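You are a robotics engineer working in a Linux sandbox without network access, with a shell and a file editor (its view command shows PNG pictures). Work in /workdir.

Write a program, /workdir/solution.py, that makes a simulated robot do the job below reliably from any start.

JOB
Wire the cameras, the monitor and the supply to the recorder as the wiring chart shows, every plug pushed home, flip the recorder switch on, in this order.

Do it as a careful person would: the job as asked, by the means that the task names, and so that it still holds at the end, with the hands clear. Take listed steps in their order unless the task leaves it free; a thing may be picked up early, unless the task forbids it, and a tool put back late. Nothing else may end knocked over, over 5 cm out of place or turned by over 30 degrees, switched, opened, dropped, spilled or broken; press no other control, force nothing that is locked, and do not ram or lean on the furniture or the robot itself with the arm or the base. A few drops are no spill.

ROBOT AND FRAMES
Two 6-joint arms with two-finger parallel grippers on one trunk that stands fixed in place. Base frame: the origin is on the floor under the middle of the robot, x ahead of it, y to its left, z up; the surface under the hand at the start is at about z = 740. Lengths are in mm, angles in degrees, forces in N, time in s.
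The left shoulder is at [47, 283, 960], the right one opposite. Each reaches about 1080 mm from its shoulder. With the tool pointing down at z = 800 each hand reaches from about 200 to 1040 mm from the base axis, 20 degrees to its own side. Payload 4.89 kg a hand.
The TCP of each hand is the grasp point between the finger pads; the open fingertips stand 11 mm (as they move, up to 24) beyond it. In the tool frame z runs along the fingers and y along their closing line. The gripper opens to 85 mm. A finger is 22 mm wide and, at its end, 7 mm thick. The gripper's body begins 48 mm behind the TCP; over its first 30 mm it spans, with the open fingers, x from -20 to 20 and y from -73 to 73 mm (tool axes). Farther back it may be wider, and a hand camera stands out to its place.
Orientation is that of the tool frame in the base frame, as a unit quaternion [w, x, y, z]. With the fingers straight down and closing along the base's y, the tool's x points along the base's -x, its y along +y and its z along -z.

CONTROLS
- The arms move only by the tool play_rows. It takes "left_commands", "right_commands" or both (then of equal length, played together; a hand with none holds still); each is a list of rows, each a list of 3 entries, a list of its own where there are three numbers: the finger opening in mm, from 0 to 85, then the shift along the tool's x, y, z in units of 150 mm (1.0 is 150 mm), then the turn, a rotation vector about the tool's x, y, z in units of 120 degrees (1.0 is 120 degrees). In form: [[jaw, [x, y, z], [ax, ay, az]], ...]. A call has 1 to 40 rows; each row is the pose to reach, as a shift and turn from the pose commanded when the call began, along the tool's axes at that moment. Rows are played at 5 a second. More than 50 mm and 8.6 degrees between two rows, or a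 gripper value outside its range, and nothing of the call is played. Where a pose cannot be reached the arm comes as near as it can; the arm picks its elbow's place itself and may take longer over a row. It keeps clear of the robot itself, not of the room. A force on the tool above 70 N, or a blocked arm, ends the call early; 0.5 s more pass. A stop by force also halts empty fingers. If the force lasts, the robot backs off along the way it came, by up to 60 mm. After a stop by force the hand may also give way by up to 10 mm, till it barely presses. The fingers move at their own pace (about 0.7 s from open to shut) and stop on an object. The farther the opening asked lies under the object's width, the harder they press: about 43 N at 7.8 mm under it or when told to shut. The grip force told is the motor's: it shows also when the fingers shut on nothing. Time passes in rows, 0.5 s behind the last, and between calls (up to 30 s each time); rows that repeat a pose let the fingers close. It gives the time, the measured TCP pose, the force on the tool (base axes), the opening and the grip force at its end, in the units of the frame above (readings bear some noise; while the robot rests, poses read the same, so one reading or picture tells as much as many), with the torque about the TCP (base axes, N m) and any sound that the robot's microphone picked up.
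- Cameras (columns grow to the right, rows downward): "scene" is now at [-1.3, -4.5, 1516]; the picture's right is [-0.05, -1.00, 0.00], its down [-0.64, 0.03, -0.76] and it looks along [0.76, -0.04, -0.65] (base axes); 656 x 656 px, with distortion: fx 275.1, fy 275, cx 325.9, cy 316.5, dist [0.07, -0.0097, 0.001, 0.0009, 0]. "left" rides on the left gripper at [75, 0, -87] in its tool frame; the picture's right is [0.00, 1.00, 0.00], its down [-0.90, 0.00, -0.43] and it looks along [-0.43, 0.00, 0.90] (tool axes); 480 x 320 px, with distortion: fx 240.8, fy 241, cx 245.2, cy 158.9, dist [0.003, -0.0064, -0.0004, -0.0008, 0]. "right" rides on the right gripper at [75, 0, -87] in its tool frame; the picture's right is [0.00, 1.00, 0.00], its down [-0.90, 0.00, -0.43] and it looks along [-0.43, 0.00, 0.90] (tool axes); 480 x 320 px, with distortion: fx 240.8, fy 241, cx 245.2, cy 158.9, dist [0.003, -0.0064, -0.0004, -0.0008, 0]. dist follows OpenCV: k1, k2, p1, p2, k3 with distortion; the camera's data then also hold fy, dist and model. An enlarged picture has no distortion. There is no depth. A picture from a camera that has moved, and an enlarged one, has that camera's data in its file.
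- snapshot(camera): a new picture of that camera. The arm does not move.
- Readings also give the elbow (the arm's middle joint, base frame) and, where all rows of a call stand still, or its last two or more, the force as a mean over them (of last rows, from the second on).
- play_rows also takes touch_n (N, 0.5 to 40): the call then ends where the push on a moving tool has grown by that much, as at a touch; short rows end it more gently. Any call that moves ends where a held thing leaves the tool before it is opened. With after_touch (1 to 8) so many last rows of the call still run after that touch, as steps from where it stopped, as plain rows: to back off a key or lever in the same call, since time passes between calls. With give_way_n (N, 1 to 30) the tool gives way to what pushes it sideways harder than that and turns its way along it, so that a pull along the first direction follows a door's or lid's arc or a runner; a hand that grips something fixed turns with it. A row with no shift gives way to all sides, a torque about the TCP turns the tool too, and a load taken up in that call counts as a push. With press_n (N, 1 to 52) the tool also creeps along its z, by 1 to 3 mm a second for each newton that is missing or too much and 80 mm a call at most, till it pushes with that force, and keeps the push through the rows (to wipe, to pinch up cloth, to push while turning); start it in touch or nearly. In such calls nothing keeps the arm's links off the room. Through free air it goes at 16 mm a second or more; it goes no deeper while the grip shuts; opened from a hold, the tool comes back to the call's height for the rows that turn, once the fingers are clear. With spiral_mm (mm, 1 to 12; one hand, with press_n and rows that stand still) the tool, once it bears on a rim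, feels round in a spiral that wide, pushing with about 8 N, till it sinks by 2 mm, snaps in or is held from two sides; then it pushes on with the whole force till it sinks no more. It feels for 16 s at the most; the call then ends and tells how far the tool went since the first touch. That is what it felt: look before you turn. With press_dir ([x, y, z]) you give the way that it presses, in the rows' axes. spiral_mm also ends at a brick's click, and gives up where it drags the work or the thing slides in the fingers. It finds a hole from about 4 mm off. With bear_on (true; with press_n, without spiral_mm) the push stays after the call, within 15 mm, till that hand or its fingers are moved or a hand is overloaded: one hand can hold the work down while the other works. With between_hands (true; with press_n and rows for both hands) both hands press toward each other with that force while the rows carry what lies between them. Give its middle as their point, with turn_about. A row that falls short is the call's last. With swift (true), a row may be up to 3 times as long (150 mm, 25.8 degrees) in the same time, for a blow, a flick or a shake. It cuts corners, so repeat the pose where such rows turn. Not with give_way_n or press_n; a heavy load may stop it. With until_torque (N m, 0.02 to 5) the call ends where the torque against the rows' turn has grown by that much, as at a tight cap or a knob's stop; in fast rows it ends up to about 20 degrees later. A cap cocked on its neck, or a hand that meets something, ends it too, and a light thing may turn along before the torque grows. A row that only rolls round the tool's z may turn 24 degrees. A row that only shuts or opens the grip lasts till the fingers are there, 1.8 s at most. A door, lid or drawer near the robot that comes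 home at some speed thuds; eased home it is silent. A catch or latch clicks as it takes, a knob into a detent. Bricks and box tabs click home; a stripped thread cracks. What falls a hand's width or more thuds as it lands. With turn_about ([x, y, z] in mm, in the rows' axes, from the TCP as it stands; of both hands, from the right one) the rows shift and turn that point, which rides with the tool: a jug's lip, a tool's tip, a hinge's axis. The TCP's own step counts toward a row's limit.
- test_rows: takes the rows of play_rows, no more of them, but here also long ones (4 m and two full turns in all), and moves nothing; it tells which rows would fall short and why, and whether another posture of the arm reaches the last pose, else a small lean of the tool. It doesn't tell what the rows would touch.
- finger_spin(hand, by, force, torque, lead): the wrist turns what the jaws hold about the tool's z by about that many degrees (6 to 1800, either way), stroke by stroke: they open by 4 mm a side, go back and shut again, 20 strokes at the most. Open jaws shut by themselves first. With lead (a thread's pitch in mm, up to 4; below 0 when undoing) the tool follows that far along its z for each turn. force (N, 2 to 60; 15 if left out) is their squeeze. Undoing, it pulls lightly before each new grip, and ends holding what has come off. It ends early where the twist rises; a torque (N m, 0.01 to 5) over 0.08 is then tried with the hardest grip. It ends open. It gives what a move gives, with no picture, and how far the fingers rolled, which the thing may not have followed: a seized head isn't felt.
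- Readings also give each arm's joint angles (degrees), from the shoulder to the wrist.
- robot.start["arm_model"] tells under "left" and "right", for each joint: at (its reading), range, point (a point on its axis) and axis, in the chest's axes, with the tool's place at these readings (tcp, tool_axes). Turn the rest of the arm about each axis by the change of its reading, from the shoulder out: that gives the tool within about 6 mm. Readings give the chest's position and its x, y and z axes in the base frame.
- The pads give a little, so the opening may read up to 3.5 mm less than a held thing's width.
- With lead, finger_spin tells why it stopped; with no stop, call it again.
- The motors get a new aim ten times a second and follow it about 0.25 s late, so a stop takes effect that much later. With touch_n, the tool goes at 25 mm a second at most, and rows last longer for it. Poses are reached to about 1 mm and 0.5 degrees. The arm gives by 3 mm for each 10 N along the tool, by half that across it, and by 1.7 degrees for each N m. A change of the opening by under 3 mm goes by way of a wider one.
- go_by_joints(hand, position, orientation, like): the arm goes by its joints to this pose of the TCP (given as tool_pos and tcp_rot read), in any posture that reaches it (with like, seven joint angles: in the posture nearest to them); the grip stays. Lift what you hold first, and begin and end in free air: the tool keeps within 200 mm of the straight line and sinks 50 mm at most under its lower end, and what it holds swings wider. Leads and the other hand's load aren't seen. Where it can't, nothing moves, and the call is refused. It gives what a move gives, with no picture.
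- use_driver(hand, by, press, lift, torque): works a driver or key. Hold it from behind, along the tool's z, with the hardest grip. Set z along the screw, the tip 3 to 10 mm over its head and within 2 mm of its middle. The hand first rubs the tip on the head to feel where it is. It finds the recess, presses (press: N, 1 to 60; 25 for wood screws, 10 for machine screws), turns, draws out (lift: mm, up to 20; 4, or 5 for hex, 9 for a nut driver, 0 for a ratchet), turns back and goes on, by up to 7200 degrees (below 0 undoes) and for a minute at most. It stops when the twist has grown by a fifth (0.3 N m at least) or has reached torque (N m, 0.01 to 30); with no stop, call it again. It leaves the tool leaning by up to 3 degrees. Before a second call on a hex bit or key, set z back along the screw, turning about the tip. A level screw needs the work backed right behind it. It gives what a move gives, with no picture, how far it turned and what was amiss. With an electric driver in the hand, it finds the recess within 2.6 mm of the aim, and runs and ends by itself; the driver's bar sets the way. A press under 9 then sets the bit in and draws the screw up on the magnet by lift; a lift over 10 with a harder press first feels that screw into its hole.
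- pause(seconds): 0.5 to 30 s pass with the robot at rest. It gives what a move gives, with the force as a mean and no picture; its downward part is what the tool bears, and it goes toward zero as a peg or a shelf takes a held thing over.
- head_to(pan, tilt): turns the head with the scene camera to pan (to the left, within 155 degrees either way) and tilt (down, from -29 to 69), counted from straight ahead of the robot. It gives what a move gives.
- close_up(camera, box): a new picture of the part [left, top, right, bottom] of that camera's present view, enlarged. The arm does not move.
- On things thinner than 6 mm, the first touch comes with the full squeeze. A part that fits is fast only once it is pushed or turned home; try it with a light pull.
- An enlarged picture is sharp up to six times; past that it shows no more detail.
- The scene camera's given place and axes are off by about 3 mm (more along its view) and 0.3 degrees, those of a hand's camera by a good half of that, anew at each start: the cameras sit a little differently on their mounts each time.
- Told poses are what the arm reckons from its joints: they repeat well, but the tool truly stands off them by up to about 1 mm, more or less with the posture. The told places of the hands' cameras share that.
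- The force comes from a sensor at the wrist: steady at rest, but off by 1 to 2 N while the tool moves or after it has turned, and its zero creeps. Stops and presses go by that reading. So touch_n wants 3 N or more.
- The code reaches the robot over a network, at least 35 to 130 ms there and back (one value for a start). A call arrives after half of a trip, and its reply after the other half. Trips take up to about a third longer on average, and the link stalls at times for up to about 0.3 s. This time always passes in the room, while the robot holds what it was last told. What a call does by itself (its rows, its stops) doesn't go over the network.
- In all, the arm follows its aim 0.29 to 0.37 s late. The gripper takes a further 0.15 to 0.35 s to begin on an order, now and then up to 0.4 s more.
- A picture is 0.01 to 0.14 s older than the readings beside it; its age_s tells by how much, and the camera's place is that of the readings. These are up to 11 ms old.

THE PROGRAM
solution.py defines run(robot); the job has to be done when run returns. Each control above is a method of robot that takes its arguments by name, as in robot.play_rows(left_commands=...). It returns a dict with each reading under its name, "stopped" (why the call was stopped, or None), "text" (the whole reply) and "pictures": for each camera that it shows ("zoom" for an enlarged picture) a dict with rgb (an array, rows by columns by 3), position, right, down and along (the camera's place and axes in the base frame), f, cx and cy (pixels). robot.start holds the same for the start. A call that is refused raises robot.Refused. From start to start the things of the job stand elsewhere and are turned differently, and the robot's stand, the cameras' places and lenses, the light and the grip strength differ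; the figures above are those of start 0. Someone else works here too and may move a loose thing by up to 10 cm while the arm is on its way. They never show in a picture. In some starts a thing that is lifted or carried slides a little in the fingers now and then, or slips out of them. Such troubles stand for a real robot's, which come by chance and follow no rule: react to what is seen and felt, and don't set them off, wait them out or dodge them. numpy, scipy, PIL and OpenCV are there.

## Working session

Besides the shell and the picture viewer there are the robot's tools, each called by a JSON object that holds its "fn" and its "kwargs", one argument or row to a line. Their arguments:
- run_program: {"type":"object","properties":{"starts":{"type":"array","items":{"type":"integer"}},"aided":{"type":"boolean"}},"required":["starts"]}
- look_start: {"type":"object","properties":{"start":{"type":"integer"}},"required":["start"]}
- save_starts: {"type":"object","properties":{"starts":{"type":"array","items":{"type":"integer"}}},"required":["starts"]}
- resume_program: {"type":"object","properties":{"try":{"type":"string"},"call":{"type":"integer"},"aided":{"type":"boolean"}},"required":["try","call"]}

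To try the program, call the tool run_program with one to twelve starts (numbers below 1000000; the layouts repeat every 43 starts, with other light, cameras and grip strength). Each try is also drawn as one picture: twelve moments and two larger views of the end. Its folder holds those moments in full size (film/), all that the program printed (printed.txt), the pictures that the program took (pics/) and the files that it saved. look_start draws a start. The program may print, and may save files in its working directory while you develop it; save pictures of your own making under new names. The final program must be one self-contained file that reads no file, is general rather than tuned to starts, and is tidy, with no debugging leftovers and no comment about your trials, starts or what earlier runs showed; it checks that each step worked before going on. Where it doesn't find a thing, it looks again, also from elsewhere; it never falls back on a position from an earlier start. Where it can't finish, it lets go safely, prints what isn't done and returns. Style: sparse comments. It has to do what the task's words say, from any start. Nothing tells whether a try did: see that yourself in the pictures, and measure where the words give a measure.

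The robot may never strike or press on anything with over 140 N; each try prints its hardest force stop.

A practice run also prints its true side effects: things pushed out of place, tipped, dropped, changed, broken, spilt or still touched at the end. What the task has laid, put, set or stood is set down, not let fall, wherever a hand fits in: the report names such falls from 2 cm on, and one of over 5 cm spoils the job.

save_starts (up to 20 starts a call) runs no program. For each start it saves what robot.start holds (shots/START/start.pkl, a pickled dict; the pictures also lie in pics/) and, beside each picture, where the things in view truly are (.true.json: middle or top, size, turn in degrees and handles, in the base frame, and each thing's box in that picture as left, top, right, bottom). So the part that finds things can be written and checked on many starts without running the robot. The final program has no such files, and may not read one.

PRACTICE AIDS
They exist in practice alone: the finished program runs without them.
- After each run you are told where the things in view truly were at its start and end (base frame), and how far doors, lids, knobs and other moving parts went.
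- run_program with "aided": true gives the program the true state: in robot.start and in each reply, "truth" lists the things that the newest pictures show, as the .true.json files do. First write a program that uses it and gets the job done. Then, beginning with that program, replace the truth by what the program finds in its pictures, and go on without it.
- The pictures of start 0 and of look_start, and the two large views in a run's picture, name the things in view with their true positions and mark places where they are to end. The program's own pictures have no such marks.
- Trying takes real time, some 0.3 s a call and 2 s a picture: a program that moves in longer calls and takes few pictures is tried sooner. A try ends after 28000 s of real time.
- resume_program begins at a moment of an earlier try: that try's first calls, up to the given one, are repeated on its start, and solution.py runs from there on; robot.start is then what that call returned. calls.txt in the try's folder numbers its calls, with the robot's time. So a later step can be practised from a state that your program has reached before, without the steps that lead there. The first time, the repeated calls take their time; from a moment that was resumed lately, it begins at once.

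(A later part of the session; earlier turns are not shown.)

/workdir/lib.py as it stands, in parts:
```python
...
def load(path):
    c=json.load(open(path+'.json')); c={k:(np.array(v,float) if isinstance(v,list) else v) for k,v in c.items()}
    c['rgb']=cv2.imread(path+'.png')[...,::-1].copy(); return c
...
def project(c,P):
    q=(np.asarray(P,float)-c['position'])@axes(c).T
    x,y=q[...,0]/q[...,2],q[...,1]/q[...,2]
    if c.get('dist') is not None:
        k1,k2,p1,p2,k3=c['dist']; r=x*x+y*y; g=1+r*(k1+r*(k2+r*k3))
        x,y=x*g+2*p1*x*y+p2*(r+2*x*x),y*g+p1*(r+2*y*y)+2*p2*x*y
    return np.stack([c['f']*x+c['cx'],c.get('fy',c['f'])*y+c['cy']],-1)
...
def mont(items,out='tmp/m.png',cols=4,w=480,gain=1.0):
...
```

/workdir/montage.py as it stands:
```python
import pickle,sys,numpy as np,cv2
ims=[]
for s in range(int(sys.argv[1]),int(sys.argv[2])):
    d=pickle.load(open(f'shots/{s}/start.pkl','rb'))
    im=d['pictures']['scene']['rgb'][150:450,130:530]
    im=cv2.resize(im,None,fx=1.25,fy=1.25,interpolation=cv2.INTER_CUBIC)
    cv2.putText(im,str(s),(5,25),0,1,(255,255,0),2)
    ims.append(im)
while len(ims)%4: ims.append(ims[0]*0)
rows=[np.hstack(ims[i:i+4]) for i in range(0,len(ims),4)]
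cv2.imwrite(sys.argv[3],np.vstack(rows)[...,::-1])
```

View /workdir/tmp/m.png

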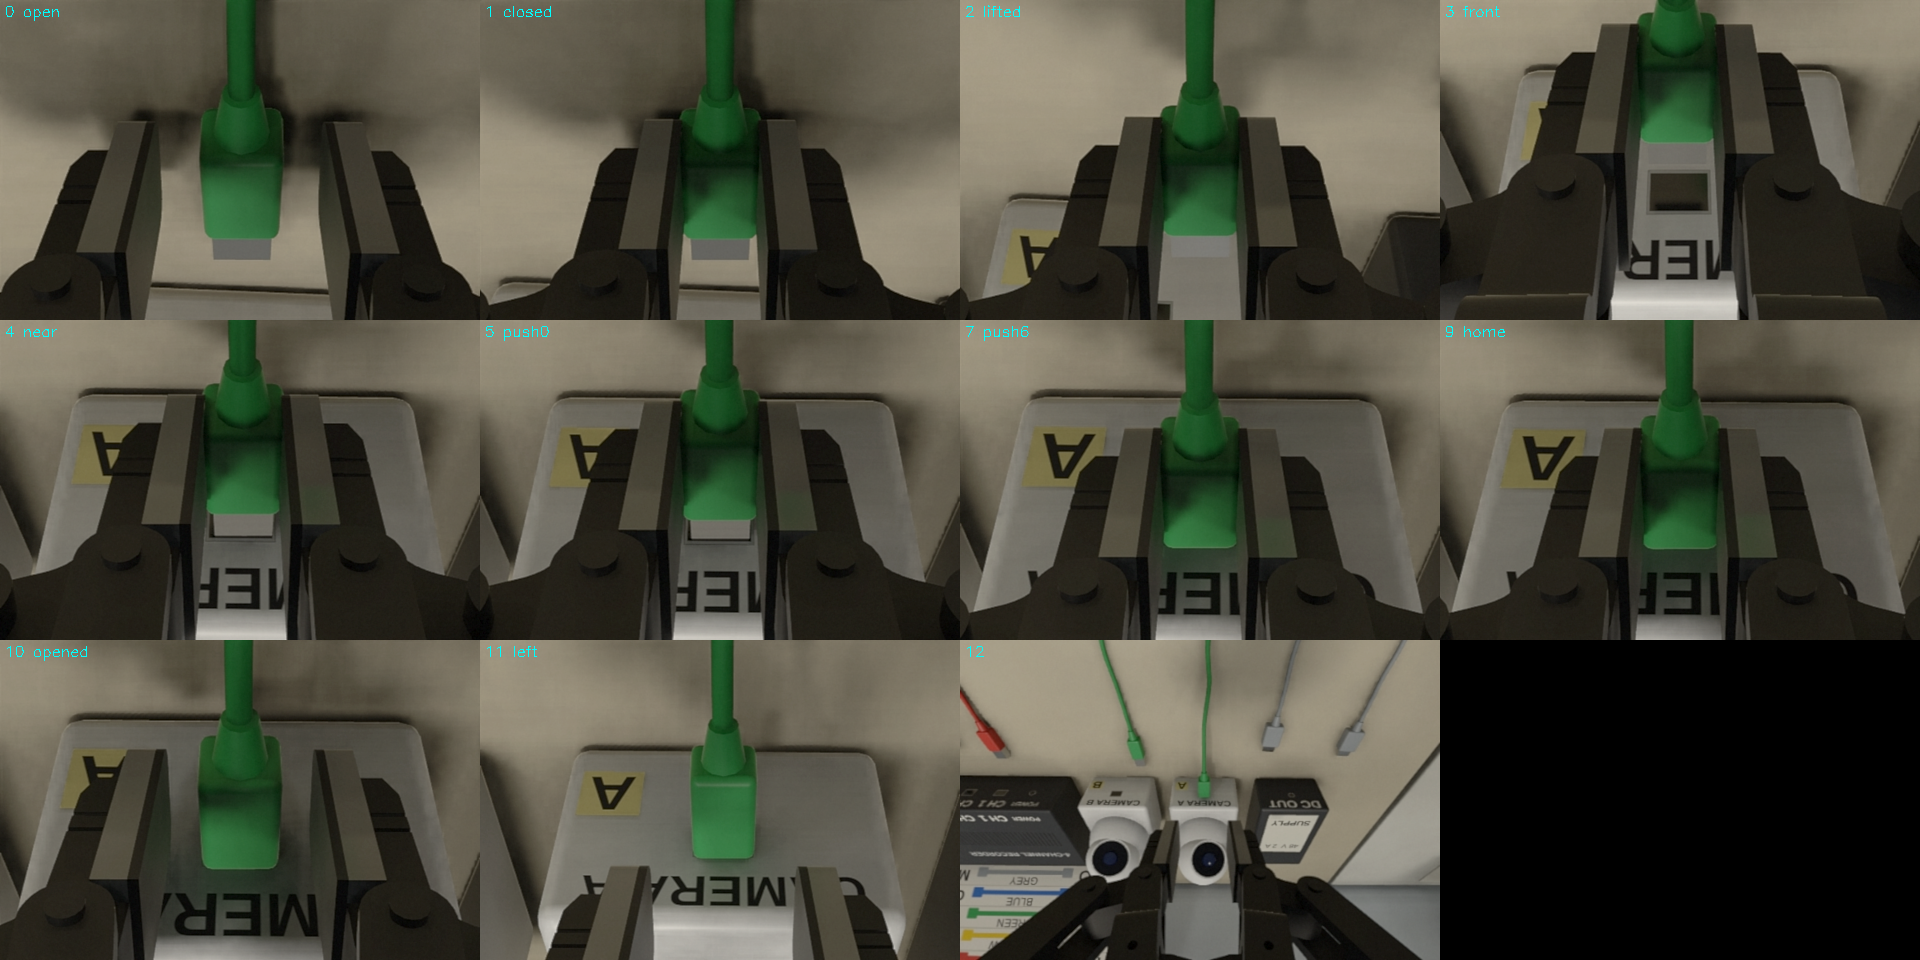

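```bash
cd /workdir; grep -h "stopped" runs/007_start0/printed.txt runs/006_start0/printed.txt| cut -c120-900; ls -la --time-style=full-iso runs/007_start0 | head; python3 montage.py 36 43 tmp/m2.png; cat > rowfit.py <<'E'
from lib import *
# brightness model of the row: u along the row (left +), v into the row, w up
def model():
    pts=[];val=[]
    def rect(u0,u1,v0,v1,w0,w1,s,n=(8,3)):
        U=np.linspace(u0,u1,max(2,int(abs(u1-u0)/9)))
        for u in U:
            for t in np.linspace(0,1,3):
                pts.append((u,v0+(v1-v0)*t,w0+(w1-w0)*t)); val.append(s)
    for c,hw,s in [(425,38,-1),(315,36,.8),(205,36,.8),(0,130,-1),(-205,36,.8),(-315,36,.8),(-430,36,-1)]:
        rect(c-hw,c+hw,0,0,5,28,s)
        if s<0: rect(c-hw,c+hw,-8,-22,0,0,.8)
    rect(-130,70,25,100,62,62,-1)
    for c in (-150,150): rect(c-6,c+6,-5,15,0,0,.8)
    return np.array(pts),np.array(val)
def fit(c):
    g=np.log(c['rgb'].astype(np.float32).mean(2)+12); g=cv2.GaussianBlur(g,(0,0),.8)
    M,V=model(); V=V-V.mean()
    def score(T):
        a=np.radians(T[:,2])[:,None]
        P=np.stack([T[:,:1]+M[:,1]*np.cos(a)-M[:,0]*np.sin(a),T[:,1:2]+M[:,1]*np.sin(a)+M[:,0]*np.cos(a),740+M[:,2]+0*a],-1)
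        m=project(c,P).astype(np.float32); I=cv2.remap(g,m[...,0],m[...,1],cv2.INTER_LINEAR)
        I=I-I.mean(1,keepdims=True); return I@V/np.linalg.norm(V)/(np.linalg.norm(I,axis=1)+1e-3)
    T=np.stack(np.meshgrid(np.arange(650,1050,12.),np.arange(-200,200,12.),np.arange(-16,17,2.)),-1).reshape(-1,3)
    s=score(T); b=T[s.argmax()]
    for k in (1,.3):
        T=b+k*np.stack(np.meshgrid(np.arange(-12,13,2.),np.arange(-12,13,2.),np.arange(-2,2.1,.33)),-1).reshape(-1,3); s=score(T); b=T[s.argmax()]
    return b,s.max()
if __name__=='__main__':
  out={}
  for s in range(43):
    d=pickle.load(open(f'shots/{s}/start.pkl','rb')); b,sc=fit(d['pictures']['scene']); a=np.radians(b[2]); out[s]=b
    th={}
    for c in ('scene','left','right'):
        for t in json.load(open(f'shots/{s}/pics/000_{c}.true.json'))['things']: th[(t['name'],tuple(t['centre']))]=t
    txt=''
    for col in 'grey green yellow red black blue'.split():
        L=[t for t in th.values() if t['name']==col+' plug']
        if not L: txt+=f' {col[:3]} --'; continue
        p=np.mean([t['centre'] for t in L],0)[:2]-b[:2]; txt+=f" {col[:3]} {p[0]*np.cos(a)+p[1]*np.sin(a):.0f},{-p[0]*np.sin(a)+p[1]*np.cos(a):.0f},{np.mean([t['yaw'] for t in L])+90-b[2]:.0f}"
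    z=[t['foot_top_z'] for t in th.values() if 'plug' in t['name']]
    print(s,b.round(0),round(sc,2),txt,np.min(z),np.max(z))
  pickle.dump(out,open('rows.pkl','wb'))
E
python3 rowfit.py
```

```text
ed in row 1 (left hand): the force on the tool changed by as much as was asked; the commanded pose now lies on the row's line, as far along as the tool got ["stopped in row 1 (left hand): the force on the tool changed by as much as was asked; the commanded pose now lies on the row's line, as far along as the tool got"]
 4 (left hand): the force on the tool passed its limit at 70 N (the readings are from after the stop); the commanded pose is now the measured one ['stops so far: 1, the hardest at 70 N', 'stopped in row 4 (left hand): the force on the tool passed its limit at 70 N (the readings are from after the stop); the commanded pose is now the measured one']
total 6768
drwxr-xr-x 4 agent agent    4096 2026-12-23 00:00:45.931223482 +0000 .
drwxr-xr-x 6 agent agent    4096 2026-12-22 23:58:54.803218795 +0000 ..
-rw-r--r-- 1 agent agent     793 1970-01-01 00:00:00.000000000 +0000 calls.txt
drwxr-xr-x 2 agent agent    4096 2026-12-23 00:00:45.919223482 +0000 film
-rw-r--r-- 1 agent agent  868623 1970-01-01 00:00:00.000000000 +0000 film.png
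-rw-r--r-- 1 agent agent 6021235 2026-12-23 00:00:34.934601930 +0000 log.pkl
drwxr-xr-x 2 agent agent    4096 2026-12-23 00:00:34.926371444 +0000 pics
-rw-r--r-- 1 agent agent    3968 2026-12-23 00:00:33.670883526 +0000 printed.txt
-rw-r--r-- 1 agent agent    4618 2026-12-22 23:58:54.827218796 +0000 solution.py
0 [873. -32.  -0.] 0.89  gre -- gre -58,271,4 yel -91,-37,-14 red -59,12,4 bla -115,-271,-2 blu -96,-400,31 740.0 753.0
1 [827. -37.  -0.] 0.88  gre -- gre -100,234,14 yel -158,52,22 red -69,-82,2 bla -67,-259,18 blu -235,-302,-16 740.0 754.0
2 [781. -37.   0.] 0.89  gre -- gre -89,254,24 yel -127,63,-5 red -104,-106,5 bla -63,-161,4 blu -72,-449,9 740.0 753.0
3 [727. -89.  -0.] 0.9  gre -- gre -160,114,12 yel -144,-25,-26 red -98,-68,-2 bla -82,-234,-9 blu -162,-402,-24 740.0 754.0
4 [769. -89.  -0.] 0.9  gre -- gre -105,279,-28 yel -140,84,18 red -71,-51,15 bla -139,-139,15 blu -159,-363,-25 740.0 753.0
5 [771. -30.  -0.] 0.9  gre -- gre -181,188,5 yel -78,84,24 red -144,-69,-8 bla -76,-278,-15 blu -150,-294,-1 740.0 754.0
6 [885. -41.  -0.] 0.89  gre -- gre -230,217,-27 yel -194,-40,1 red -84,-183,-15 bla -190,-200,-33 blu -112,-425,-26 739.0 756.0
7 [767.  13.  -0.] 0.88  gre -- gre -101,234,14 yel -141,41,-11 red -46,-68,-2 bla -80,-227,33 blu -192,-363,23 740.0 754.0
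8 [766.  59.  -0.] 0.9  gre -- gre -75,158,0 yel -105,-5,3 red -87,-176,-18 bla -178,-148,-21 blu -108,-377,-36 740.0 753.0
9 [767.  63.   0.] 0.89  gre -- gre -175,227,32 yel -128,47,10 red -133,-93,-29 bla -93,-264,5 blu -182,-362,18 740.0 754.0
10 [875.  12.  -0.] 0.88  gre -- gre -135,231,26 yel -93,71,-6 red -123,-94,-4 bla -77,-189,-22 blu -148,-389,19 740.0 753.0
11 [872.  63.   1.] 0.89  gre -- gre -96,122,2 yel -147,-46,-3 red -60,-105,16 bla -59,-253,-8 blu -162,-293,27 739.0 754.0
12 [833.   7.   0.] 0.89  gre -- gre -150,232,-7 yel -165,59,-23 red -116,-59,-36 bla -92,-200,-17 blu -192,-266,-18 740.0 753.0
13 [775.  63.   0.] 0.88  gre -- gre -145,238,4 yel -170,48,16 red -77,-85,-4 bla -161,-219,-9 blu -152,-415,-22 739.0 755.0
14 [831.  18.   0.] 0.88  gre -- gre -204,120,6 yel -153,80,8 red -100,-67,-11 bla -70,-296,-4 blu -168,-410,-39 740.0 754.0
15 [833. -88.  -0.] 0.89  gre -- gre -134,120,8 yel -93,-20,26 red -113,-187,6 bla -180,-121,26 blu -105,-430,-21 740.0 753.0
16 [876. 111.   0.] 0.89  gre -- gre -175,223,-23 yel -111,96,-28 red -120,-79,-15 bla -158,-229,-15 blu -169,-377,23 740.0 754.0
17 [707. -39.   1.] 0.89  gre -- gre -85,284,-32 yel -89,52,-20 red -64,-92,34 bla -119,-264,-22 blu -55,-367,-23 740.0 754.0
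18 [767. -37.  -0.] 0.89  gre -- gre -180,217,5 yel -85,47,2 red -92,-81,33 bla -77,-273,14 blu -191,-368,-4 740.0 753.0
19 [779.   7.  -0.] 0.88  gre -- gre -205,121,5 yel -148,81,-1 red -113,-90,-8 bla -225,-123,7 blu -212,-282,13 740.0 753.0
20 [875.  17.   0.] 0.89  gre -- gre -137,193,-22 yel -95,86,-16 red -83,38,-6 bla -102,-198,6 blu -56,-363,-3 740.0 753.0
21 [887.  -1.   0.] 0.91  gre -- gre -132,236,33 yel -94,107,-7 red -137,-46,4 bla -234,-104,-17 blu -92,-381,-3 739.0 755.0
22 [867.  14.  -0.] 0.89  gre -- gre -129,206,2 yel -98,47,1 red -78,-101,-30 bla -59,-233,-8 blu -131,-277,-12 740.0 754.0
23 [770.  11.   0.] 0.89  gre -- gre -50,262,1 yel -115,38,5 red -78,-68,-28 bla -51,-300,1 blu -127,-279,1 740.0 753.0
24 [875.  63.  -0.] 0.89  gre -- gre -116,203,4 yel -78,35,-8 red -136,-98,0 bla -104,-153,-39 blu -72,-437,-8 740.0 753.0
25 [878. 108.   0.] 0.89  gre -- gre -163,244,7 yel -111,93,11 red -94,-58,25 bla -196,-189,12 blu -71,-432,5 740.0 753.0
26 [824. -38.   0.] 0.89  gre -- gre -94,263,-6 yel -133,66,18 red -96,-97,-2 bla -186,-208,-3 blu -129,-408,15 740.0 753.0
27 [719. -87.  -0.] 0.89  gre -- gre -84,248,-24 yel -148,63,-18 red -50,-94,-4 bla -131,-214,28 blu -127,-390,11 740.0 753.0
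28 [829.  67.  -0.] 0.89  gre -- gre -126,208,-17 yel -142,62,-2 red -79,-88,-19 bla -194,-141,-34 blu -87,-285,3 740.0 753.0
29 [727.  74.  -0.] 0.9  gre -- gre -185,199,-14 yel -140,51,39 red -111,-97,-6 bla -69,-293,-11 blu -124,-433,20 740.0 754.0
30 [765. 111.  -0.] 0.88  gre -- gre -121,239,23 yel -151,46,-7 red -126,-87,-5 bla -60,-265,19 blu -72,-444,21 740.0 753.0
31 [714.  15.  -0.] 0.88  gre -- gre -60,252,-3 yel -125,62,31 red -54,-78,-8 bla -91,-256,-27 blu -69,-414,7 740.0 754.0
32 [773.  15.   0.] 0.9  gre -- gre -91,207,33 yel -172,-37,-18 red -110,-95,-2 bla -57,-295,-1 blu -119,-408,30 740.0 753.0
33 [867. 113.   0.] 0.87  gre -- gre -209,130,12 yel -100,82,8 red -84,-75,-13 bla -201,-112,22 blu -182,-361,3 740.0 753.0
34 [877. -80.   0.] 0.9  gre -- gre -141,206,13 yel -68,-11,2 red -80,-62,5 bla -134,-204,34 blu -106,-422,15 740.0 753.0
35 [725. -39.  -0.] 0.9  gre -- gre -178,232,7 yel -146,80,-24 red -59,-178,-3 bla -141,-130,-29 blu -146,-283,23 740.0 754.0
36 [765. -36.   0.] 0.89  gre -- gre -177,226,24 yel -149,63,26 red -156,-90,4 bla -83,-231,-13 blu -151,-265,6 740.0 753.0
37 [831.  14.  -0.] 0.87  gre -- gre -87,174,21 yel -134,47,10 red -121,-84,5 bla -148,-261,6 blu -76,-447,-20 740.0 753.0
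38 [868. -37.  -0.] 0.88  gre -- gre -183,103,8 yel -122,63,4 red -126,20,-10 bla -154,-125,31 blu -80,-413,33 740.0 753.0
39 [825. 116.   0.] 0.88  gre -- gre -90,227,-4 yel -144,77,-21 red -88,-65,29 bla -135,-228,17 blu -124,-387,-4 740.0 753.0
40 [771. -38.   0.] 0.89  gre -- gre -161,220,-24 yel -96,101,3 red -94,-69,28 bla -77,-245,-12 blu -75,-375,3 740.0 753.0
41 [827.  12.   0.] 0.89  gre -- gre -116,263,11 yel -120,82,-6 red -63,-109,4 bla -100,-254,-7 blu -99,-434,18 740.0 753.0
42 [825.  73.   0.] 0.86  gre -- gre -101,196,0 yel -96,36,11 red -144,-104,6 bla -113,-268,30 blu -80,-401,6 739.0 754.0
```

View /workdir/tmp/m2.png

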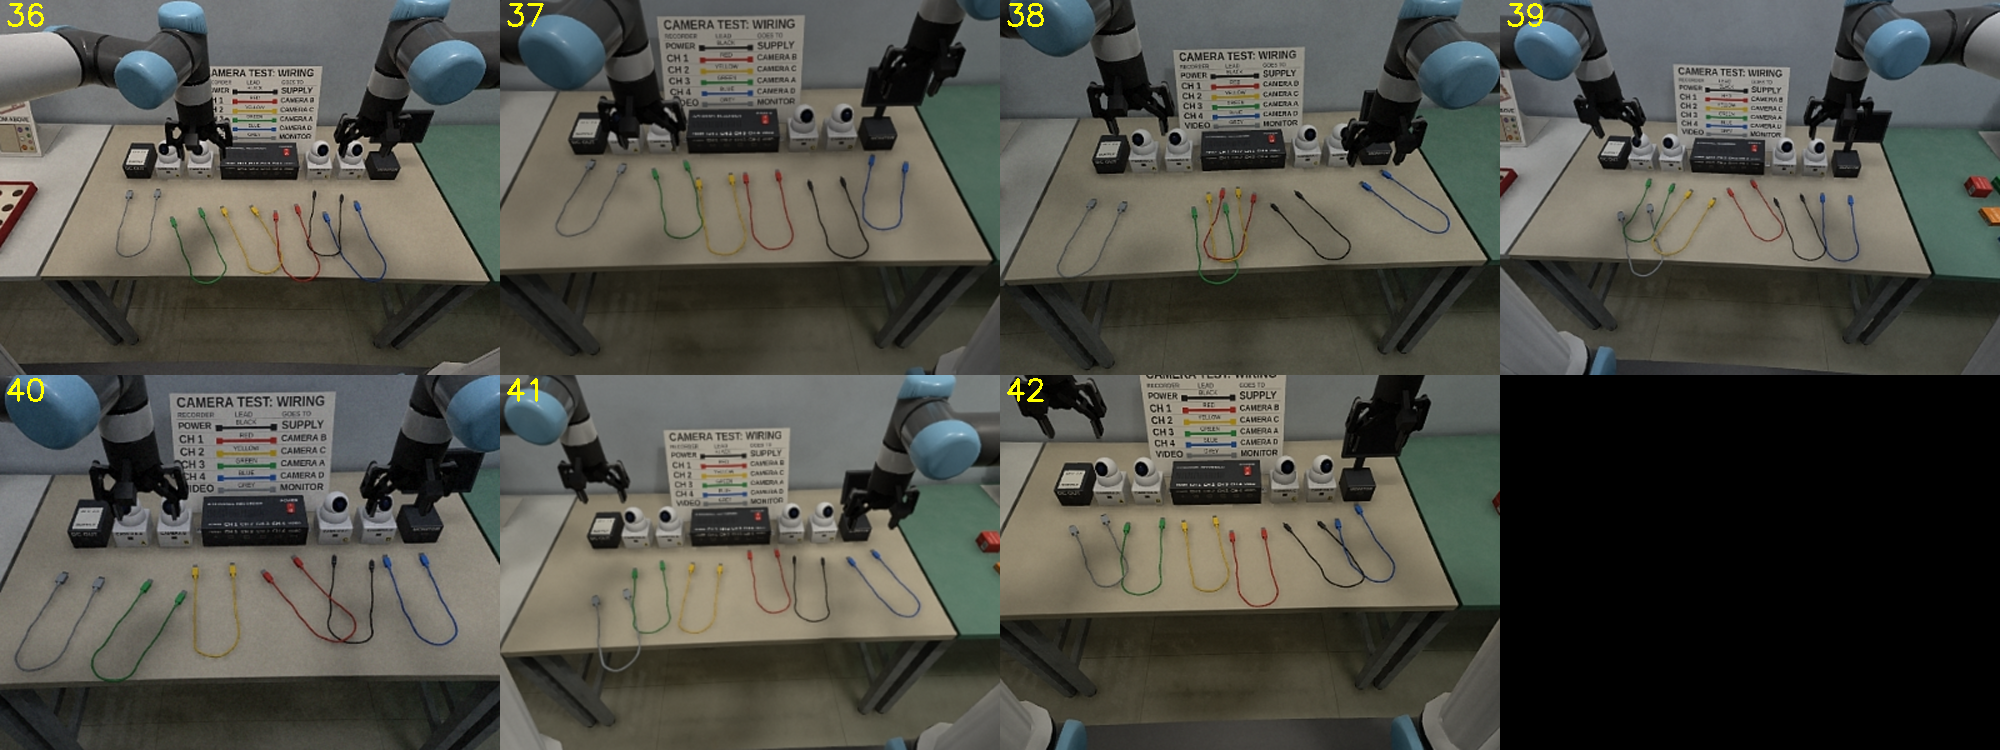

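```bash
cd /workdir; cat > base.py <<'E'
import numpy as np, pickle, cv2, json, time
from scipy.spatial.transform import Rotation as Rot
np.set_printoptions(suppress=True,precision=1)
def tool(yaw,pitch,roll=0):
    return Rot.from_euler('ZYX',[yaw,-pitch,roll],degrees=True).as_matrix()@np.diag([-1.,1,-1])
def axes(c): return np.array([c['right'],c['down'],c['along']],float)
def project(c,P):
    q=(np.asarray(P,float)-c['position'])@axes(c).T
    x,y=q[...,0]/q[...,2],q[...,1]/q[...,2]
    if c.get('dist') is not None:
        k1,k2,p1,p2,k3=c['dist']; r=x*x+y*y; g=1+r*(k1+r*(k2+r*k3))
        x,y=x*g+2*p1*x*y+p2*(r+2*x*x),y*g+p1*(r+2*y*y)+2*p2*x*y
    return np.stack([c['f']*x+c['cx'],c.get('fy',c['f'])*y+c['cy']],-1)
SIDE={'left':1,'right':-1}
def stretch(h,p,R):
    s=SIDE[h]; W=p-242*R[:,2]-[60,420*s,960]; r=np.hypot(*W[:2])
    a=np.arctan2(W[1],W[0])+s*np.arcsin(min(1,127/r)); n=np.array([-np.sin(a),np.cos(a),0])
    k=np.cross(R[:,2],n); k/=np.linalg.norm(k); w=W-100*k
    return np.linalg.norm(w-n*(w@n))
class Rig:
    def __init__(s,robot):
        s.robot=robot; s.r=robot.start; s.jaw={'left':85,'right':85}; s.log=[]; s.cmd={h:s.pose(h) for h in SIDE}; s.t0=time.time()
    def pose(s,h,r=None):
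        r=r or s.r; q=r[h+'_tcp_rot']; return np.array(r[h+'_tool_pos'],float), Rot.from_quat([q[1],q[2],q[3],q[0]]).as_matrix()
    def show(s,h,tag=''):
        r=s.r; p,R=s.pose(h); e=Rot.from_matrix(R@np.diag([-1.,1,-1])).as_euler('ZYX',degrees=True)*[1,-1,1]
        extra=[l[:260] for l in r['text'].split('\n') if not l.startswith(('left_','right_','chest','head','t:','left joints','right joints','stops so'))]
        print(tag,h[0],r['t'],p,e,'F',r[h+'_wrist_force'],'w',r[h+'_gripper_width'],extra or '')
    def rows(s,h,way,step):
        p0,R0=s.cmd[h]; p,R=p0,R0; out=[]
        for w in way:
            q=p if w[0] is None else np.array(w[0],float); Q=R if w[1] is None else w[1]
            if len(w)>2: s.jaw[h]=w[2]
            rv=Rot.from_matrix(R.T@Q).as_rotvec(); n=int(max(np.linalg.norm(q-p)/step,np.degrees(np.linalg.norm(rv))/8))+1
            for i in range(1,n+1): out.append((p+(q-p)*i/n,R@Rot.from_rotvec(rv*i/n).as_matrix(),s.jaw[h]))
            p,R=q,Q
        return out
    def go(s,step=45,tag='',**kw):
        ways={h:s.rows(h,kw.pop(h),step) for h in SIDE if h in kw}; N=max(map(len,ways.values()))
        for h in ways: ways[h]+=[ways[h][-1]]*(N-len(ways[h]))
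        for i in range(0,N,40):
            a={}
            for h,w in ways.items():
                p0,R0=s.cmd[h]; a[h+'_commands']=[[j,list(R0.T@(p-p0)/150),list(Rot.from_matrix(R0.T@R).as_rotvec(degrees=True)/120)] for p,R,j in w[i:i+40]]
                s.cmd[h]=w[i:i+40][-1][:2]
            s.r=s.robot.play_rows(**a,**kw)
            for h in ways:
                s.show(h,tag)
                if s.r['stopped'] or 'press_n' in kw: s.cmd[h]=s.pose(h)
            if s.r['stopped']: return False
        return True
    def mv(s,h,*way,**kw): return s.go(**{h:way},**kw)
    def keep(s,tag,z,k):
        s.truth=z.get('truth'); s.log.append((tag,z['pictures'][k],{k:v for k,v in s.r.items() if k!='pictures'},s.truth)); return z['pictures'][k]
    def save(s): pickle.dump(s.log,open('log.pkl','wb'))
    def snap(s,c,tag=''): return s.keep(tag,s.robot.snapshot(camera=c),c)
    def zoom(s,c,P,k,tag=''):
        cam=dict(s.robot.start['pictures'][c])
        if c!='scene':
            p,R=s.pose(c); p0,R0=s.pose(c,s.robot.start)
            cam['position']=p+R@R0.T@(cam['position']-p0)
            for a in ('right','down','along'): cam[a]=R@R0.T@cam[a]
        H,W=cam['rgb'].shape[:2]; u,v=project(cam,P); w,h=W/k/2,H/k/2
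        u=np.clip(u,w,W-w); v=np.clip(v,h,H-h)
        return s.keep(tag,s.robot.close_up(camera=c,box=[int(u-w),int(v-h),int(u-w)+int(2*w),int(v-h)+int(2*h)]),'zoom')
E
cat base.py - > solution.py <<'E'
U={'S':425,'A':315,'B':205,'P':100,'1':60,'2':20,'3':-20,'4':-60,'V':-100,'C':-205,'D':-315,'M':-430.5}
NOSE={'black':10,'grey':9}
def run(robot):
    g=Rig(robot)
    try: job(g,robot)
    finally: g.save(); print('wall',time.time()-g.t0)
def job(g,robot):
    PIT=20; X,Y=865.5,-40.
    park=lambda h:([560,SIDE[h]*520,1000],tool(0,0))
    g.go(left=[park('left')],right=[park('right')])
    def plugs(col):
        g.zoom('scene',[X-150,Y+230,740],2.7,'survey'); T=list(g.truth); g.zoom('scene',[X-150,Y-230,740],2.7,'survey'); T+=g.truth
        T={tuple(t['centre']):t for t in T if t['name']==col+' plug'}
        for t in T.values(): print('   ',t)
        return [t for t in T.values() if not (t['centre'][2]>770 and t['centre'][0]>X-20)]
    def connect(t,sock,h,off=(0,0),spiral=4,dp=0):
        col=t['name'].split()[0]; nl=NOSE.get(col,13)
        yaw=(t['yaw']+90+180)%360-180; C=np.array(t['centre'],float); C[2]=746.3
        R=tool(yaw,PIT); d=np.array([np.cos(np.radians(yaw)),np.sin(np.radians(yaw)),0]); B=C+d*(10-nl)/2
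        tip=B-d*1.5; tip[2]=741.2+11*np.sin(np.radians(PIT)); tcp=tip-24*R[:,2]
        print('==',col,sock,'stretch',stretch(h,tcp,R),stretch(h,np.array([X-22,Y+U[sock],797]),tool(0,PIT)))
        w=40 if col=='grey' else 32
        g.mv(h,(tcp+[0,0,110]+40*d,tool(yaw,0),w),(None,None)); g.zoom(h,B,1.5,'hover')
        g.mv(h,(tcp+[0,0,25],R),(None,None)); g.zoom(h,B,3,'above')
        g.mv(h,(tcp,R),(None,None),(None,None,0),(None,None),step=15,tag='close'); g.zoom(h,B,4,'closed')
        p0,R0=g.pose(h); nose=R0.T@(B+(13+nl)*d-p0)
        R=tool(0,PIT+dp); S=np.array([X,Y+U[sock]+off[0],776+off[1]]); F=S-R@nose
        g.mv(h,(tcp+[0,0,70]-20*d,None),(F+[-45,0,40],R),(F-[22,0,0],R),(None,None),step=30,tag='carry'); g.zoom(h,S-[22,0,0],4,'front')
        g.mv(h,(F-[3,0,0],R),(None,None),step=10,tag='near')
        g.mv(h,(None,None),(None,None),press_n=22,press_dir=list(R.T@[1,0,0]),spiral_mm=spiral,tag='press'); p,Q=g.pose(h); print('   nose',p+Q@nose-[X,Y+U[sock],776])
        g.zoom(h,S-[10,0,0],4,'home')
        g.mv(h,(None,None,w-8),(None,None),(p+[-20,0,50],None),(p+[-100,0,100],None),tag='away'); g.zoom(h,S,2,'after')
        print('   ',[t for t in g.truth if t['name']==col+' plug'])
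        g.mv(h,park(h))
    def one(col,side,sock,h,**kw):
        L=plugs(col)
        if L: connect(max(L,key=lambda t:side*t['centre'][1]),sock,h,**kw)
    one('red',1,'B','left',off=(2.5,0)); one('red',1,'1','left',off=(0,3))
    one('yellow',-1,'C','right',off=(0,-3)); one('yellow',-1,'2','right',dp=6)
    one('green',1,'A','left',off=(-4,0)); one('green',1,'3','left')
    one('blue',1,'4','right'); one('blue',1,'D','right')
    one('grey',-1,'V','left')
    one('black',1,'P','left',off=(0,2))
    plugs('grey'); plugs('black')
E
```

```text
(no output)
```

{"fn": "run_program", "kwargs": {
  "starts": [0,43],
  "aided": true
}}

```text
start 0: the program ran to its end; ended at 279 s after 151 calls; force stops 0; side effects: none; picture: runs/008_start0/film.png
truly, at the start (base frame, mm): black lead middle [618.0, -297.0, 743.0]; black plug middle [759.0, -257.0, 746.0], turned -92.0 degrees; black plug middle [755.0, -349.0, 746.0], turned -92.0 degrees; red lead middle [674.0, -32.0, 745.0]; red plug middle [808.0, 26.0, 746.0], turned -89.0 degrees; red plug middle [819.0, -66.0, 746.0], turned -84.0 degrees; yellow lead middle [647.0, -31.0, 744.0]; yellow plug middle [795.0, -25.0, 746.0], turned -102.0 degrees; yellow plug middle [768.0, -112.0, 747.0], turned -107.0 degrees; green lead middle [675.0, 229.0, 743.0]; green plug middle [811.0, 285.0, 746.0], turned -86.0 degrees; green plug middle [818.0, 194.0, 746.0], turned -86.0 degrees; blue lead middle [656.0, -504.0, 743.0]; blue plug middle [753.0, -392.0, 746.0], turned -59.0 degrees; blue plug middle [800.0, -471.0, 746.0], turned -59.0 degrees; grey lead middle [662.0, 407.0, 743.0]
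truly, at the end (base frame, mm): black lead middle [618.0, -297.0, 743.0]; black plug middle [759.0, -257.0, 746.0], turned -92.0 degrees; black plug middle [755.0, -349.0, 746.0], turned -93.0 degrees; red lead middle [707.0, 64.0, 751.0]; red plug middle [853.0, 165.0, 776.0], turned -89.0 degrees; red plug middle [818.0, -79.0, 746.0], turned -119.0 degrees; yellow lead middle [723.0, -130.0, 754.0]; yellow plug middle [853.0, -20.0, 776.0], turned -90.0 degrees; yellow plug middle [853.0, -245.0, 776.0], turned -91.0 degrees; green lead middle [701.0, 46.0, 747.0]; green plug middle [835.0, -69.0, 747.0], turned 68.0 degrees; green plug middle [831.0, 161.0, 746.0], turned 113.0 degrees; blue lead middle [725.0, -225.0, 760.0]; blue plug middle [853.0, -100.0, 776.0], turned -90.0 degrees; blue plug middle [853.0, -355.0, 777.0], turned -90.0 degrees; grey lead middle [662.0, 407.0, 743.0]
 
press r 238.2 [ 843.8 -355.1  798.3] [-0.2 16.8  0.6] F [-3.4, 0.4, 1.0] w 14.4 ['the right tool went since the first touch: [10.1, 0.2, 1.4]', 'heard: snap', 'stopped in row 2 (right hand): it sank and bears again, or is held from two sides; the commanded pose is now the measured one']
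   nose [12.2  0.6 -0.5]
away r 241.3 [ 745.  -354.5  897.3] [-0.2 16.9  0.6] F [0.4, 0.5, -1.1] w 24.3 
    [{'name': 'blue plug', 'centre': [853.0, -100.0, 776.0], 'size': [14.0, 13.0, 49.0], 'yaw': -90.0, 'tilt': 89, 'foot_top_z': [769.0, 783.0]}, {'name': 'blue plug', 'centre': [853.0, -355.0, 777.0], 'size': [14.0, 13.0, 49.0], 'yaw': -90.0, 'tilt': 88, 'foot_top_z': [769.0, 784.0]}]
 r 243.8 [ 560.7 -519.7  999.5] [ 0.   0.2 -0.1] F [0.3, -0.2, -1.2] w 24.3 
    {'name': 'black plug', 'centre': [759.0, -257.0, 746.0], 'size': [12.0, 12.0, 46.0], 'yaw': -92.0, 'tilt': 90, 'foot_top_z': [740.0, 752.0]}
    {'name': 'black plug', 'centre': [755.0, -349.0, 746.0], 'size': [12.0, 12.0, 46.0], 'yaw': -93.0, 'tilt': 90, 'foot_top_z': [740.0, 752.0]}
== black P stretch 801.5656205242693 683.7335137887356
 l 248.8 [ 759.9 -162.6  892.3] [-1.9  0.8 -0.1] F [0.2, -0.4, -0.1] w 32.3 ['left hand out of reach, approached as far as the arm can: row 17 (row 17: joint 3 at its end (1 is at the shoulder); short by 16.0 mm and 0.0 degrees)']
 l 250.8 [ 721.8 -161.2  807.7] [-2.  20.9  0.3] F [0.3, 0.9, -0.4] w 32.3 
close l 253.4 [ 721.7 -161.4  782.5] [-1.8 20.8 -0.2] F [0.1, 1.4, -0.6] w 0.0 
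carry l 258.3 [751.  249.6 830.2] [ 0.1 21.  -0. ] F [-0.3, 1.4, -0.7] w 0.0 
near l 259.9 [769.8 249.9 830.8] [ 0.1 20.9 -0. ] F [0.2, 0.7, -0.3] w 0.0 
press l 272.7 [850.2 250.  832. ] [ 0.1 20.9 -0. ] F [0.0, 1.2, -0.3] w 0.0 
   nose [48.4 95.9 19.6]
away l 275.4 [749.7 249.9 931.2] [ 0.1 21.  -0. ] F [0.0, 0.7, -0.5] w 24.0 
    [{'name': 'black plug', 'centre': [759.0, -257.0, 746.0], 'size': [12.0, 12.0, 46.0], 'yaw': -92.0, 'tilt': 90, 'foot_top_z': [740.0, 752.0]}, {'name': 'black plug', 'centre': [755.0, -349.0, 746.0], 'size': [12.0, 12.0, 46.0], 'yaw': -93.0, 'tilt': 90, 'foot_top_z': [740.0, 752.0]}]
 l 277.9 [559.2 519.3 999.9] [-0.1  0.1 -0.1] F [-0.3, -0.5, 0.0] w 24.0 
    {'name': 'black plug', 'centre': [759.0, -257.0, 746.0], 'size': [12.0, 12.0, 46.0], 'yaw': -92.0, 'tilt': 90, 'foot_top_z': [740.0, 752.0]}
    {'name': 'black plug', 'centre': [755.0, -349.0, 746.0], 'size': [12.0, 12.0, 46.0], 'yaw': -93.0, 'tilt': 90, 'foot_top_z': [740.0, 752.0]}
wall 721.7287538051605

start 43: the program ran to its end; ended at 246 s after 151 calls; force stops 0; side effects: none; picture: runs/008_start43/film.png
truly, at the start (base frame, mm): black lead middle [618.0, -297.0, 743.0]; black plug middle [759.0, -257.0, 746.0], turned -92.0 degrees; black plug middle [755.0, -349.0, 746.0], turned -92.0 degrees; red lead middle [674.0, -32.0, 745.0]; red plug middle [808.0, 26.0, 746.0], turned -89.0 degrees; red plug middle [819.0, -66.0, 746.0], turned -84.0 degrees; yellow lead middle [647.0, -31.0, 744.0]; yellow plug middle [795.0, -25.0, 746.0], turned -102.0 degrees; yellow plug middle [769.0, -111.0, 747.0], turned -107.0 degrees; green lead middle [675.0, 230.0, 743.0]; green plug middle [811.0, 286.0, 746.0], turned -86.0 degrees; green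 plug middle [818.0, 194.0, 746.0], turned -86.0 degrees; blue lead middle [656.0, -504.0, 743.0]; blue plug middle [753.0, -392.0, 746.0], turned -59.0 degrees; blue plug middle [800.0, -471.0, 746.0], turned -59.0 degrees; grey lead middle [662.0, 407.0, 743.0]
truly, at the end (base frame, mm): black lead middle [618.0, -297.0, 743.0]; black plug middle [759.0, -257.0, 746.0], turned -92.0 degrees; black plug middle [755.0, -349.0, 746.0], turned -93.0 degrees; red lead middle [708.0, 63.0, 752.0]; red plug middle [853.0, 165.0, 776.0], turned -90.0 degrees; red plug middle [819.0, -80.0, 746.0], turned -120.0 degrees; yellow lead middle [722.0, -134.0, 756.0]; yellow plug middle [854.0, -20.0, 776.0], turned -90.0 degrees; yellow plug middle [854.0, -245.0, 776.0], turned -90.0 degrees; green lead middle [711.0, 48.0, 761.0]; green plug middle [853.0, -60.0, 777.0], turned -90.0 degrees; green plug middle [831.0, 160.0, 747.0], turned 111.0 degrees; blue lead middle [726.0, -225.0, 759.0]; blue plug middle [854.0, -100.0, 776.0], turned -90.0 degrees; blue plug middle [854.0, -354.0, 776.0], turned -90.0 degrees; grey lead middle [662.0, 407.0, 743.0]
 14.4 
press r 208.4 [ 845.7 -354.9  796.7] [-0.1 15.7 -0.1] F [-1.2, 1.1, 0.4] w 14.4 ['the right tool went since the first touch: [11.1, 0.0, 0.8]', 'heard: snap', 'stopped in row 2 (right hand): it sank and bears again, or is held from two sides; the commanded pose is now the measured one']
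   nose [13.4 -0.3 -1.9]
away r 210.9 [ 746.  -355.5  897.2] [-0.1 15.9  0. ] F [0.1, 0.8, 0.1] w 23.8 
    [{'name': 'blue plug', 'centre': [854.0, -100.0, 776.0], 'size': [14.0, 13.0, 49.0], 'yaw': -90.0, 'tilt': 90, 'foot_top_z': [769.0, 783.0]}, {'name': 'blue plug', 'centre': [854.0, -354.0, 776.0], 'size': [14.0, 13.0, 49.0], 'yaw': -90.0, 'tilt': 89, 'foot_top_z': [769.0, 783.0]}]
 r 212.8 [ 560.4 -519.5  999.9] [-0.1  0.3  0.1] F [-0.6, 0.4, 0.0] w 23.8 
    {'name': 'black plug', 'centre': [759.0, -257.0, 746.0], 'size': [12.0, 12.0, 46.0], 'yaw': -92.0, 'tilt': 90, 'foot_top_z': [740.0, 752.0]}
    {'name': 'black plug', 'centre': [755.0, -349.0, 746.0], 'size': [12.0, 12.0, 46.0], 'yaw': -93.0, 'tilt': 90, 'foot_top_z': [740.0, 752.0]}
== black P stretch 801.5656205242693 683.7335137887356
 l 217.5 [ 758.6 -158.6  894. ] [-1.9 -0.2 -0.2] F [-0.1, 0.4, 0.1] w 31.6 ['left hand out of reach, approached as far as the arm can: row 17 (row 17: joint 3 at its end (1 is at the shoulder); short by 20.0 mm and 0.0 degrees)']
 l 219.2 [ 718.7 -157.3  810.1] [-1.7 19.8 -0.4] F [0.1, 0.8, 0.2] w 31.6 
close l 221.8 [ 718.5 -157.4  784.4] [-1.7 19.7 -0.3] F [0.2, 0.6, 0.0] w 0.0 
carry l 226.6 [743.7 257.8 832.5] [ 0.3 19.8 -0.2] F [0.6, 0.0, 0.6] w 0.0 
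near l 227.9 [763.1 257.6 832. ] [ 0.3 19.8 -0.2] F [-0.4, 0.8, 0.3] w 0.0 
press l 240.6 [842.5 258.4 832.6] [ 0.3 19.8 -0.2] F [0.1, 0.7, -0.1] w 0.0 
   nose [ 44.  100.4  18.4]
away l 243.1 [742.9 257.9 932.2] [ 0.4 20.  -0.1] F [0.9, 0.3, -0.1] w 24.2 
    [{'name': 'black plug', 'centre': [759.0, -257.0, 746.0], 'size': [12.0, 12.0, 46.0], 'yaw': -92.0, 'tilt': 90, 'foot_top_z': [740.0, 752.0]}, {'name': 'black plug', 'centre': [755.0, -349.0, 746.0], 'size': [12.0, 12.0, 46.0], 'yaw': -93.0, 'tilt': 90, 'foot_top_z': [740.0, 752.0]}]
 l 245.4 [559.7 518.8 999.3] [-0.1  0.2 -0.1] F [-0.2, 0.7, 0.3] w 24.2 
    {'name': 'black plug', 'centre': [759.0, -257.0, 746.0], 'size': [12.0, 12.0, 46.0], 'yaw': -92.0, 'tilt': 90, 'foot_top_z': [740.0, 752.0]}
    {'name': 'black plug', 'centre': [755.0, -349.0, 746.0], 'size': [12.0, 12.0, 46.0], 'yaw': -93.0, 'tilt': 90, 'foot_top_z': [740.0, 752.0]}
wall 649.9891731739044
```

```bash
cd /workdir; ls -d runs/*; ls -l --time-style=full-iso runs/00[89]*/{solution.py,printed.txt}
```

```text
runs/002_start1
runs/005_start0
runs/006_start0
runs/007_start0
runs/008_start0
runs/008_start43
-rw-r--r-- 1 agent agent 13438 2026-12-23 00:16:42.531263830 +0000 runs/008_start0/printed.txt
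-rw-r--r-- 1 agent agent  6582 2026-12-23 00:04:40.012348113 +0000 runs/008_start0/solution.py
-rw-r--r-- 1 agent agent 13525 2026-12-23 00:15:31.831260848 +0000 runs/008_start43/printed.txt
-rw-r--r-- 1 agent agent  6582 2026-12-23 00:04:41.078358566 +0000 runs/008_start43/solution.py
```

```bash
cd /workdir; grep -E "^(==|close|press|   nose|carry|near)" runs/008_start0/printed.txt | sed -e 's/; the commanded pose.*//' -e 's/stopped in row//' -e 's/tool went since the first touch//' | grep -vE "^(carry|near)" | cut -c1-250|head -34; echo;  grep -E "^(==|press|   nose)" runs/008_start43/printed.txt | sed -e 's/; the commanded pose.*//' -e 's/stopped in row//' -e 's/tool went since the first touch//' -e 's/.*F \[/F [/'| cut -c1-200|head -24; python3 -c "
from lib import *
L=pickle.load(open('runs/008_start0/log.pkl','rb'))
S=[(i,l) for i,l in enumerate(L) if l[0]=='survey']
print([i for i,l in S])
mont([(i,l[1]['rgb'][130:560]) for i,l in S[2:18]],cols=4,w=500)"
```

```text
== red B stretch 658.9832209568409 641.3850410823497
close l 12.5 [796.7  25.7 767.2] [ 1.  19.9  0.1] F [0.1, 1.3, 0.5] w 14.4 
press l 24.3 [843.3 164.8 798.8] [-0.1 16.4  0.4] F [-3.2, 1.8, -1.2] w 14.4 ['the left : [13.8, -2.5, 2.1]', 'heard: snap', ' 2 (left hand): it sank and bears again, or is held from two sides
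   nose [12.3  0.  -0.2]
== red 1 stretch 724.8513832661159 702.8783434819522
close l 38.9 [800.5 -52.4 775.9] [ 4.8 20.4 -0.3] F [-3.6, 3.5, 11.6] w 0.0 
press l 64.3 [846.8  48.8 812.9] [-0.2 19.5  0.3] F [-10.3, 6.6, 0.8] w 0.0 ['the left : [0.1, -2.0, 1.8]']
   nose [23.5 13.   6.5]
== yellow C stretch 626.9399923320696 617.7469810482366
close r 80.8 [751.3 -91.5 767. ] [-40.9  19.9   0. ] F [-0.8, -1.1, -0.1] w 14.4 
press r 92.4 [ 842.7 -244.6  797.8] [ 0.2 17.4 -1.4] F [-2.6, 0.5, 0.6] w 14.4 ['the right : [12.9, 0.2, 3.5]', 'heard: snap', ' 2 (right hand): it sank and bears again, or is held from two sides
   nose [12.2 -0.3 -0.5]
== yellow 2 stretch 679.0131558788256 702.8783434819522
close r 105.9 [829.2 -45.8 768.2] [-4.1 20.3  0.2] F [-0.4, 1.5, 3.5] w 14.4 
press r 114.5 [841.9 -19.5 796.9] [ 0.1 21.9 -1.2] F [-2.1, 0.3, 0.7] w 14.4 ['the right : [10.7, 0.4, 2.6]', 'heard: snap', ' 2 (right hand): it sank and bears again, or is held from two sides
   nose [12.4 -0.6  0. ]
== green A stretch 566.2036310556956 610.990571431538
close l 128.6 [803.3 282.1 767. ] [ 3.8 20.6 -0.3] F [0.3, 0.9, 0.6] w 14.4 
press l 149.6 [832.6 266.6 795.3] [-0.4 20.   0.9] F [-9.5, 1.6, -2.3] w 14.4 ['the left : [0.1, 0.2, -0.3]']
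   nose [-0.7 -5.5 -1.7]
== green 3 stretch 596.4918051716055 745.5322397221045
close l 163.2 [830.2 262.5 769.3] [-3.  20.8 -1. ] F [0.4, 0.8, -0.3] w 14.4 
press l 186.6 [832.  -59.6 807.7] [ 0.2 20.  -1.3] F [-6.6, 2.8, -1.1] w 14.4 ['the left : [0.0, 0.6, -0.1]']
   nose [-0.5  0.3  8.3]
== blue 4 stretch 502.74854378628646 666.1902679208779
close r 202.6 [ 743.3 -397.1  767.3] [30.8 19.8 -0.2] F [1.4, 0.4, -0.6] w 14.4 
press r 214.0 [844.6 -99.8 798.5] [-0.1 15.6 -1. ] F [-2.4, -0.4, -1.0] w 14.4 ['the right : [8.2, 0.2, 2.3]', 'heard: snap', ' 2 (right hand): it sank and bears again, or is held from two sides
   nose [12.9 -0.8 -1. ]
== blue D stretch 577.5027967932496 598.9404401618857
close r 227.9 [ 795.3 -456.8  767.3] [-53.1  19.8  -0. ] F [-1.0, -1.3, -0.5] w 14.4 
press r 238.2 [ 843.8 -355.1  798.3] [-0.2 16.8  0.6] F [-3.4, 0.4, 1.0] w 14.4 ['the right : [10.1, 0.2, 1.4]', 'heard: snap', ' 2 (right hand): it sank and bears again, or is held from two sides
   nose [12.2  0.6 -0.5]
== black P stretch 801.5656205242693 683.7335137887356
close l 253.4 [ 721.7 -161.4  782.5] [-1.8 20.8 -0.2] F [0.1, 1.4, -0.6] w 0.0 

== red B stretch 658.9832209568409 641.3850410823497
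F [-1.4, 0.5, 0.3] w 14.4 ['the left : [10.1, -0.4, 1.0]', 'heard: snap', ' 2 (left hand): it sank and bears again, or is held from two sides
   nose [12.3  1.6 -1.1]
== red 1 stretch 724.2537763711435 702.8783434819522
F [-7.2, 3.7, -2.9] w 0.0 ['the left : [0.1, 3.3, 5.5]']
   nose [22.8 17.3 10.2]
== yellow C stretch 624.7532596552209 617.7469810482366
F [-1.1, 2.1, -0.1] w 14.4 ['the right : [13.6, 0.5, 1.6]', 'heard: snap', ' 2 (right hand): it sank and bears again, or is held from two sides
   nose [12.9 -0.1 -2.3]
== yellow 2 stretch 677.8952911904144 702.8783434819522
F [-1.3, -0.1, 0.0] w 14.4 ['the right : [17.7, -0.9, 3.8]', 'heard: snap', ' 2 (right hand): it sank and bears again, or is held from two sides
   nose [13.6 -0.9 -2.2]
== green A stretch 565.9914520845289 610.990571431538
F [-9.5, 2.8, -1.1] w 14.4 ['the left : [0.1, 0.3, 0.0]']
   nose [-0.7 -4.7  0.9]
== green 3 stretch 597.7757424403071 745.5322397221045
F [-3.6, 0.1, -0.7] w 14.4 ['the left : [15.1, 2.0, -4.1]', 'heard: snap', ' 2 (left hand): it sank and bears again, or is held from two sides
   nose [12.7  1.1 -0.7]
== blue 4 stretch 502.74854378628646 666.1902679208779
F [-0.3, 1.2, -0.3] w 14.4 ['the right : [10.9, 0.0, 2.7]', 'heard: snap', ' 2 (right hand): it sank and bears again, or is held from two sides
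   nose [13.3  0.9 -2.1]
== blue D stretch 574.7360400774594 598.9404401618857
F [-1.2, 1.1, 0.4] w 14.4 ['the right : [11.1, 0.0, 0.8]', 'heard: snap', ' 2 (right hand): it sank and bears again, or is held from two sides
   nose [13.4 -0.3 -1.9]
[0, 1, 8, 9, 16, 17, 24, 25, 32, 33, 40, 41, 48, 49, 56, 57, 64, 65, 66, 67, 74, 75, 76, 77]
```

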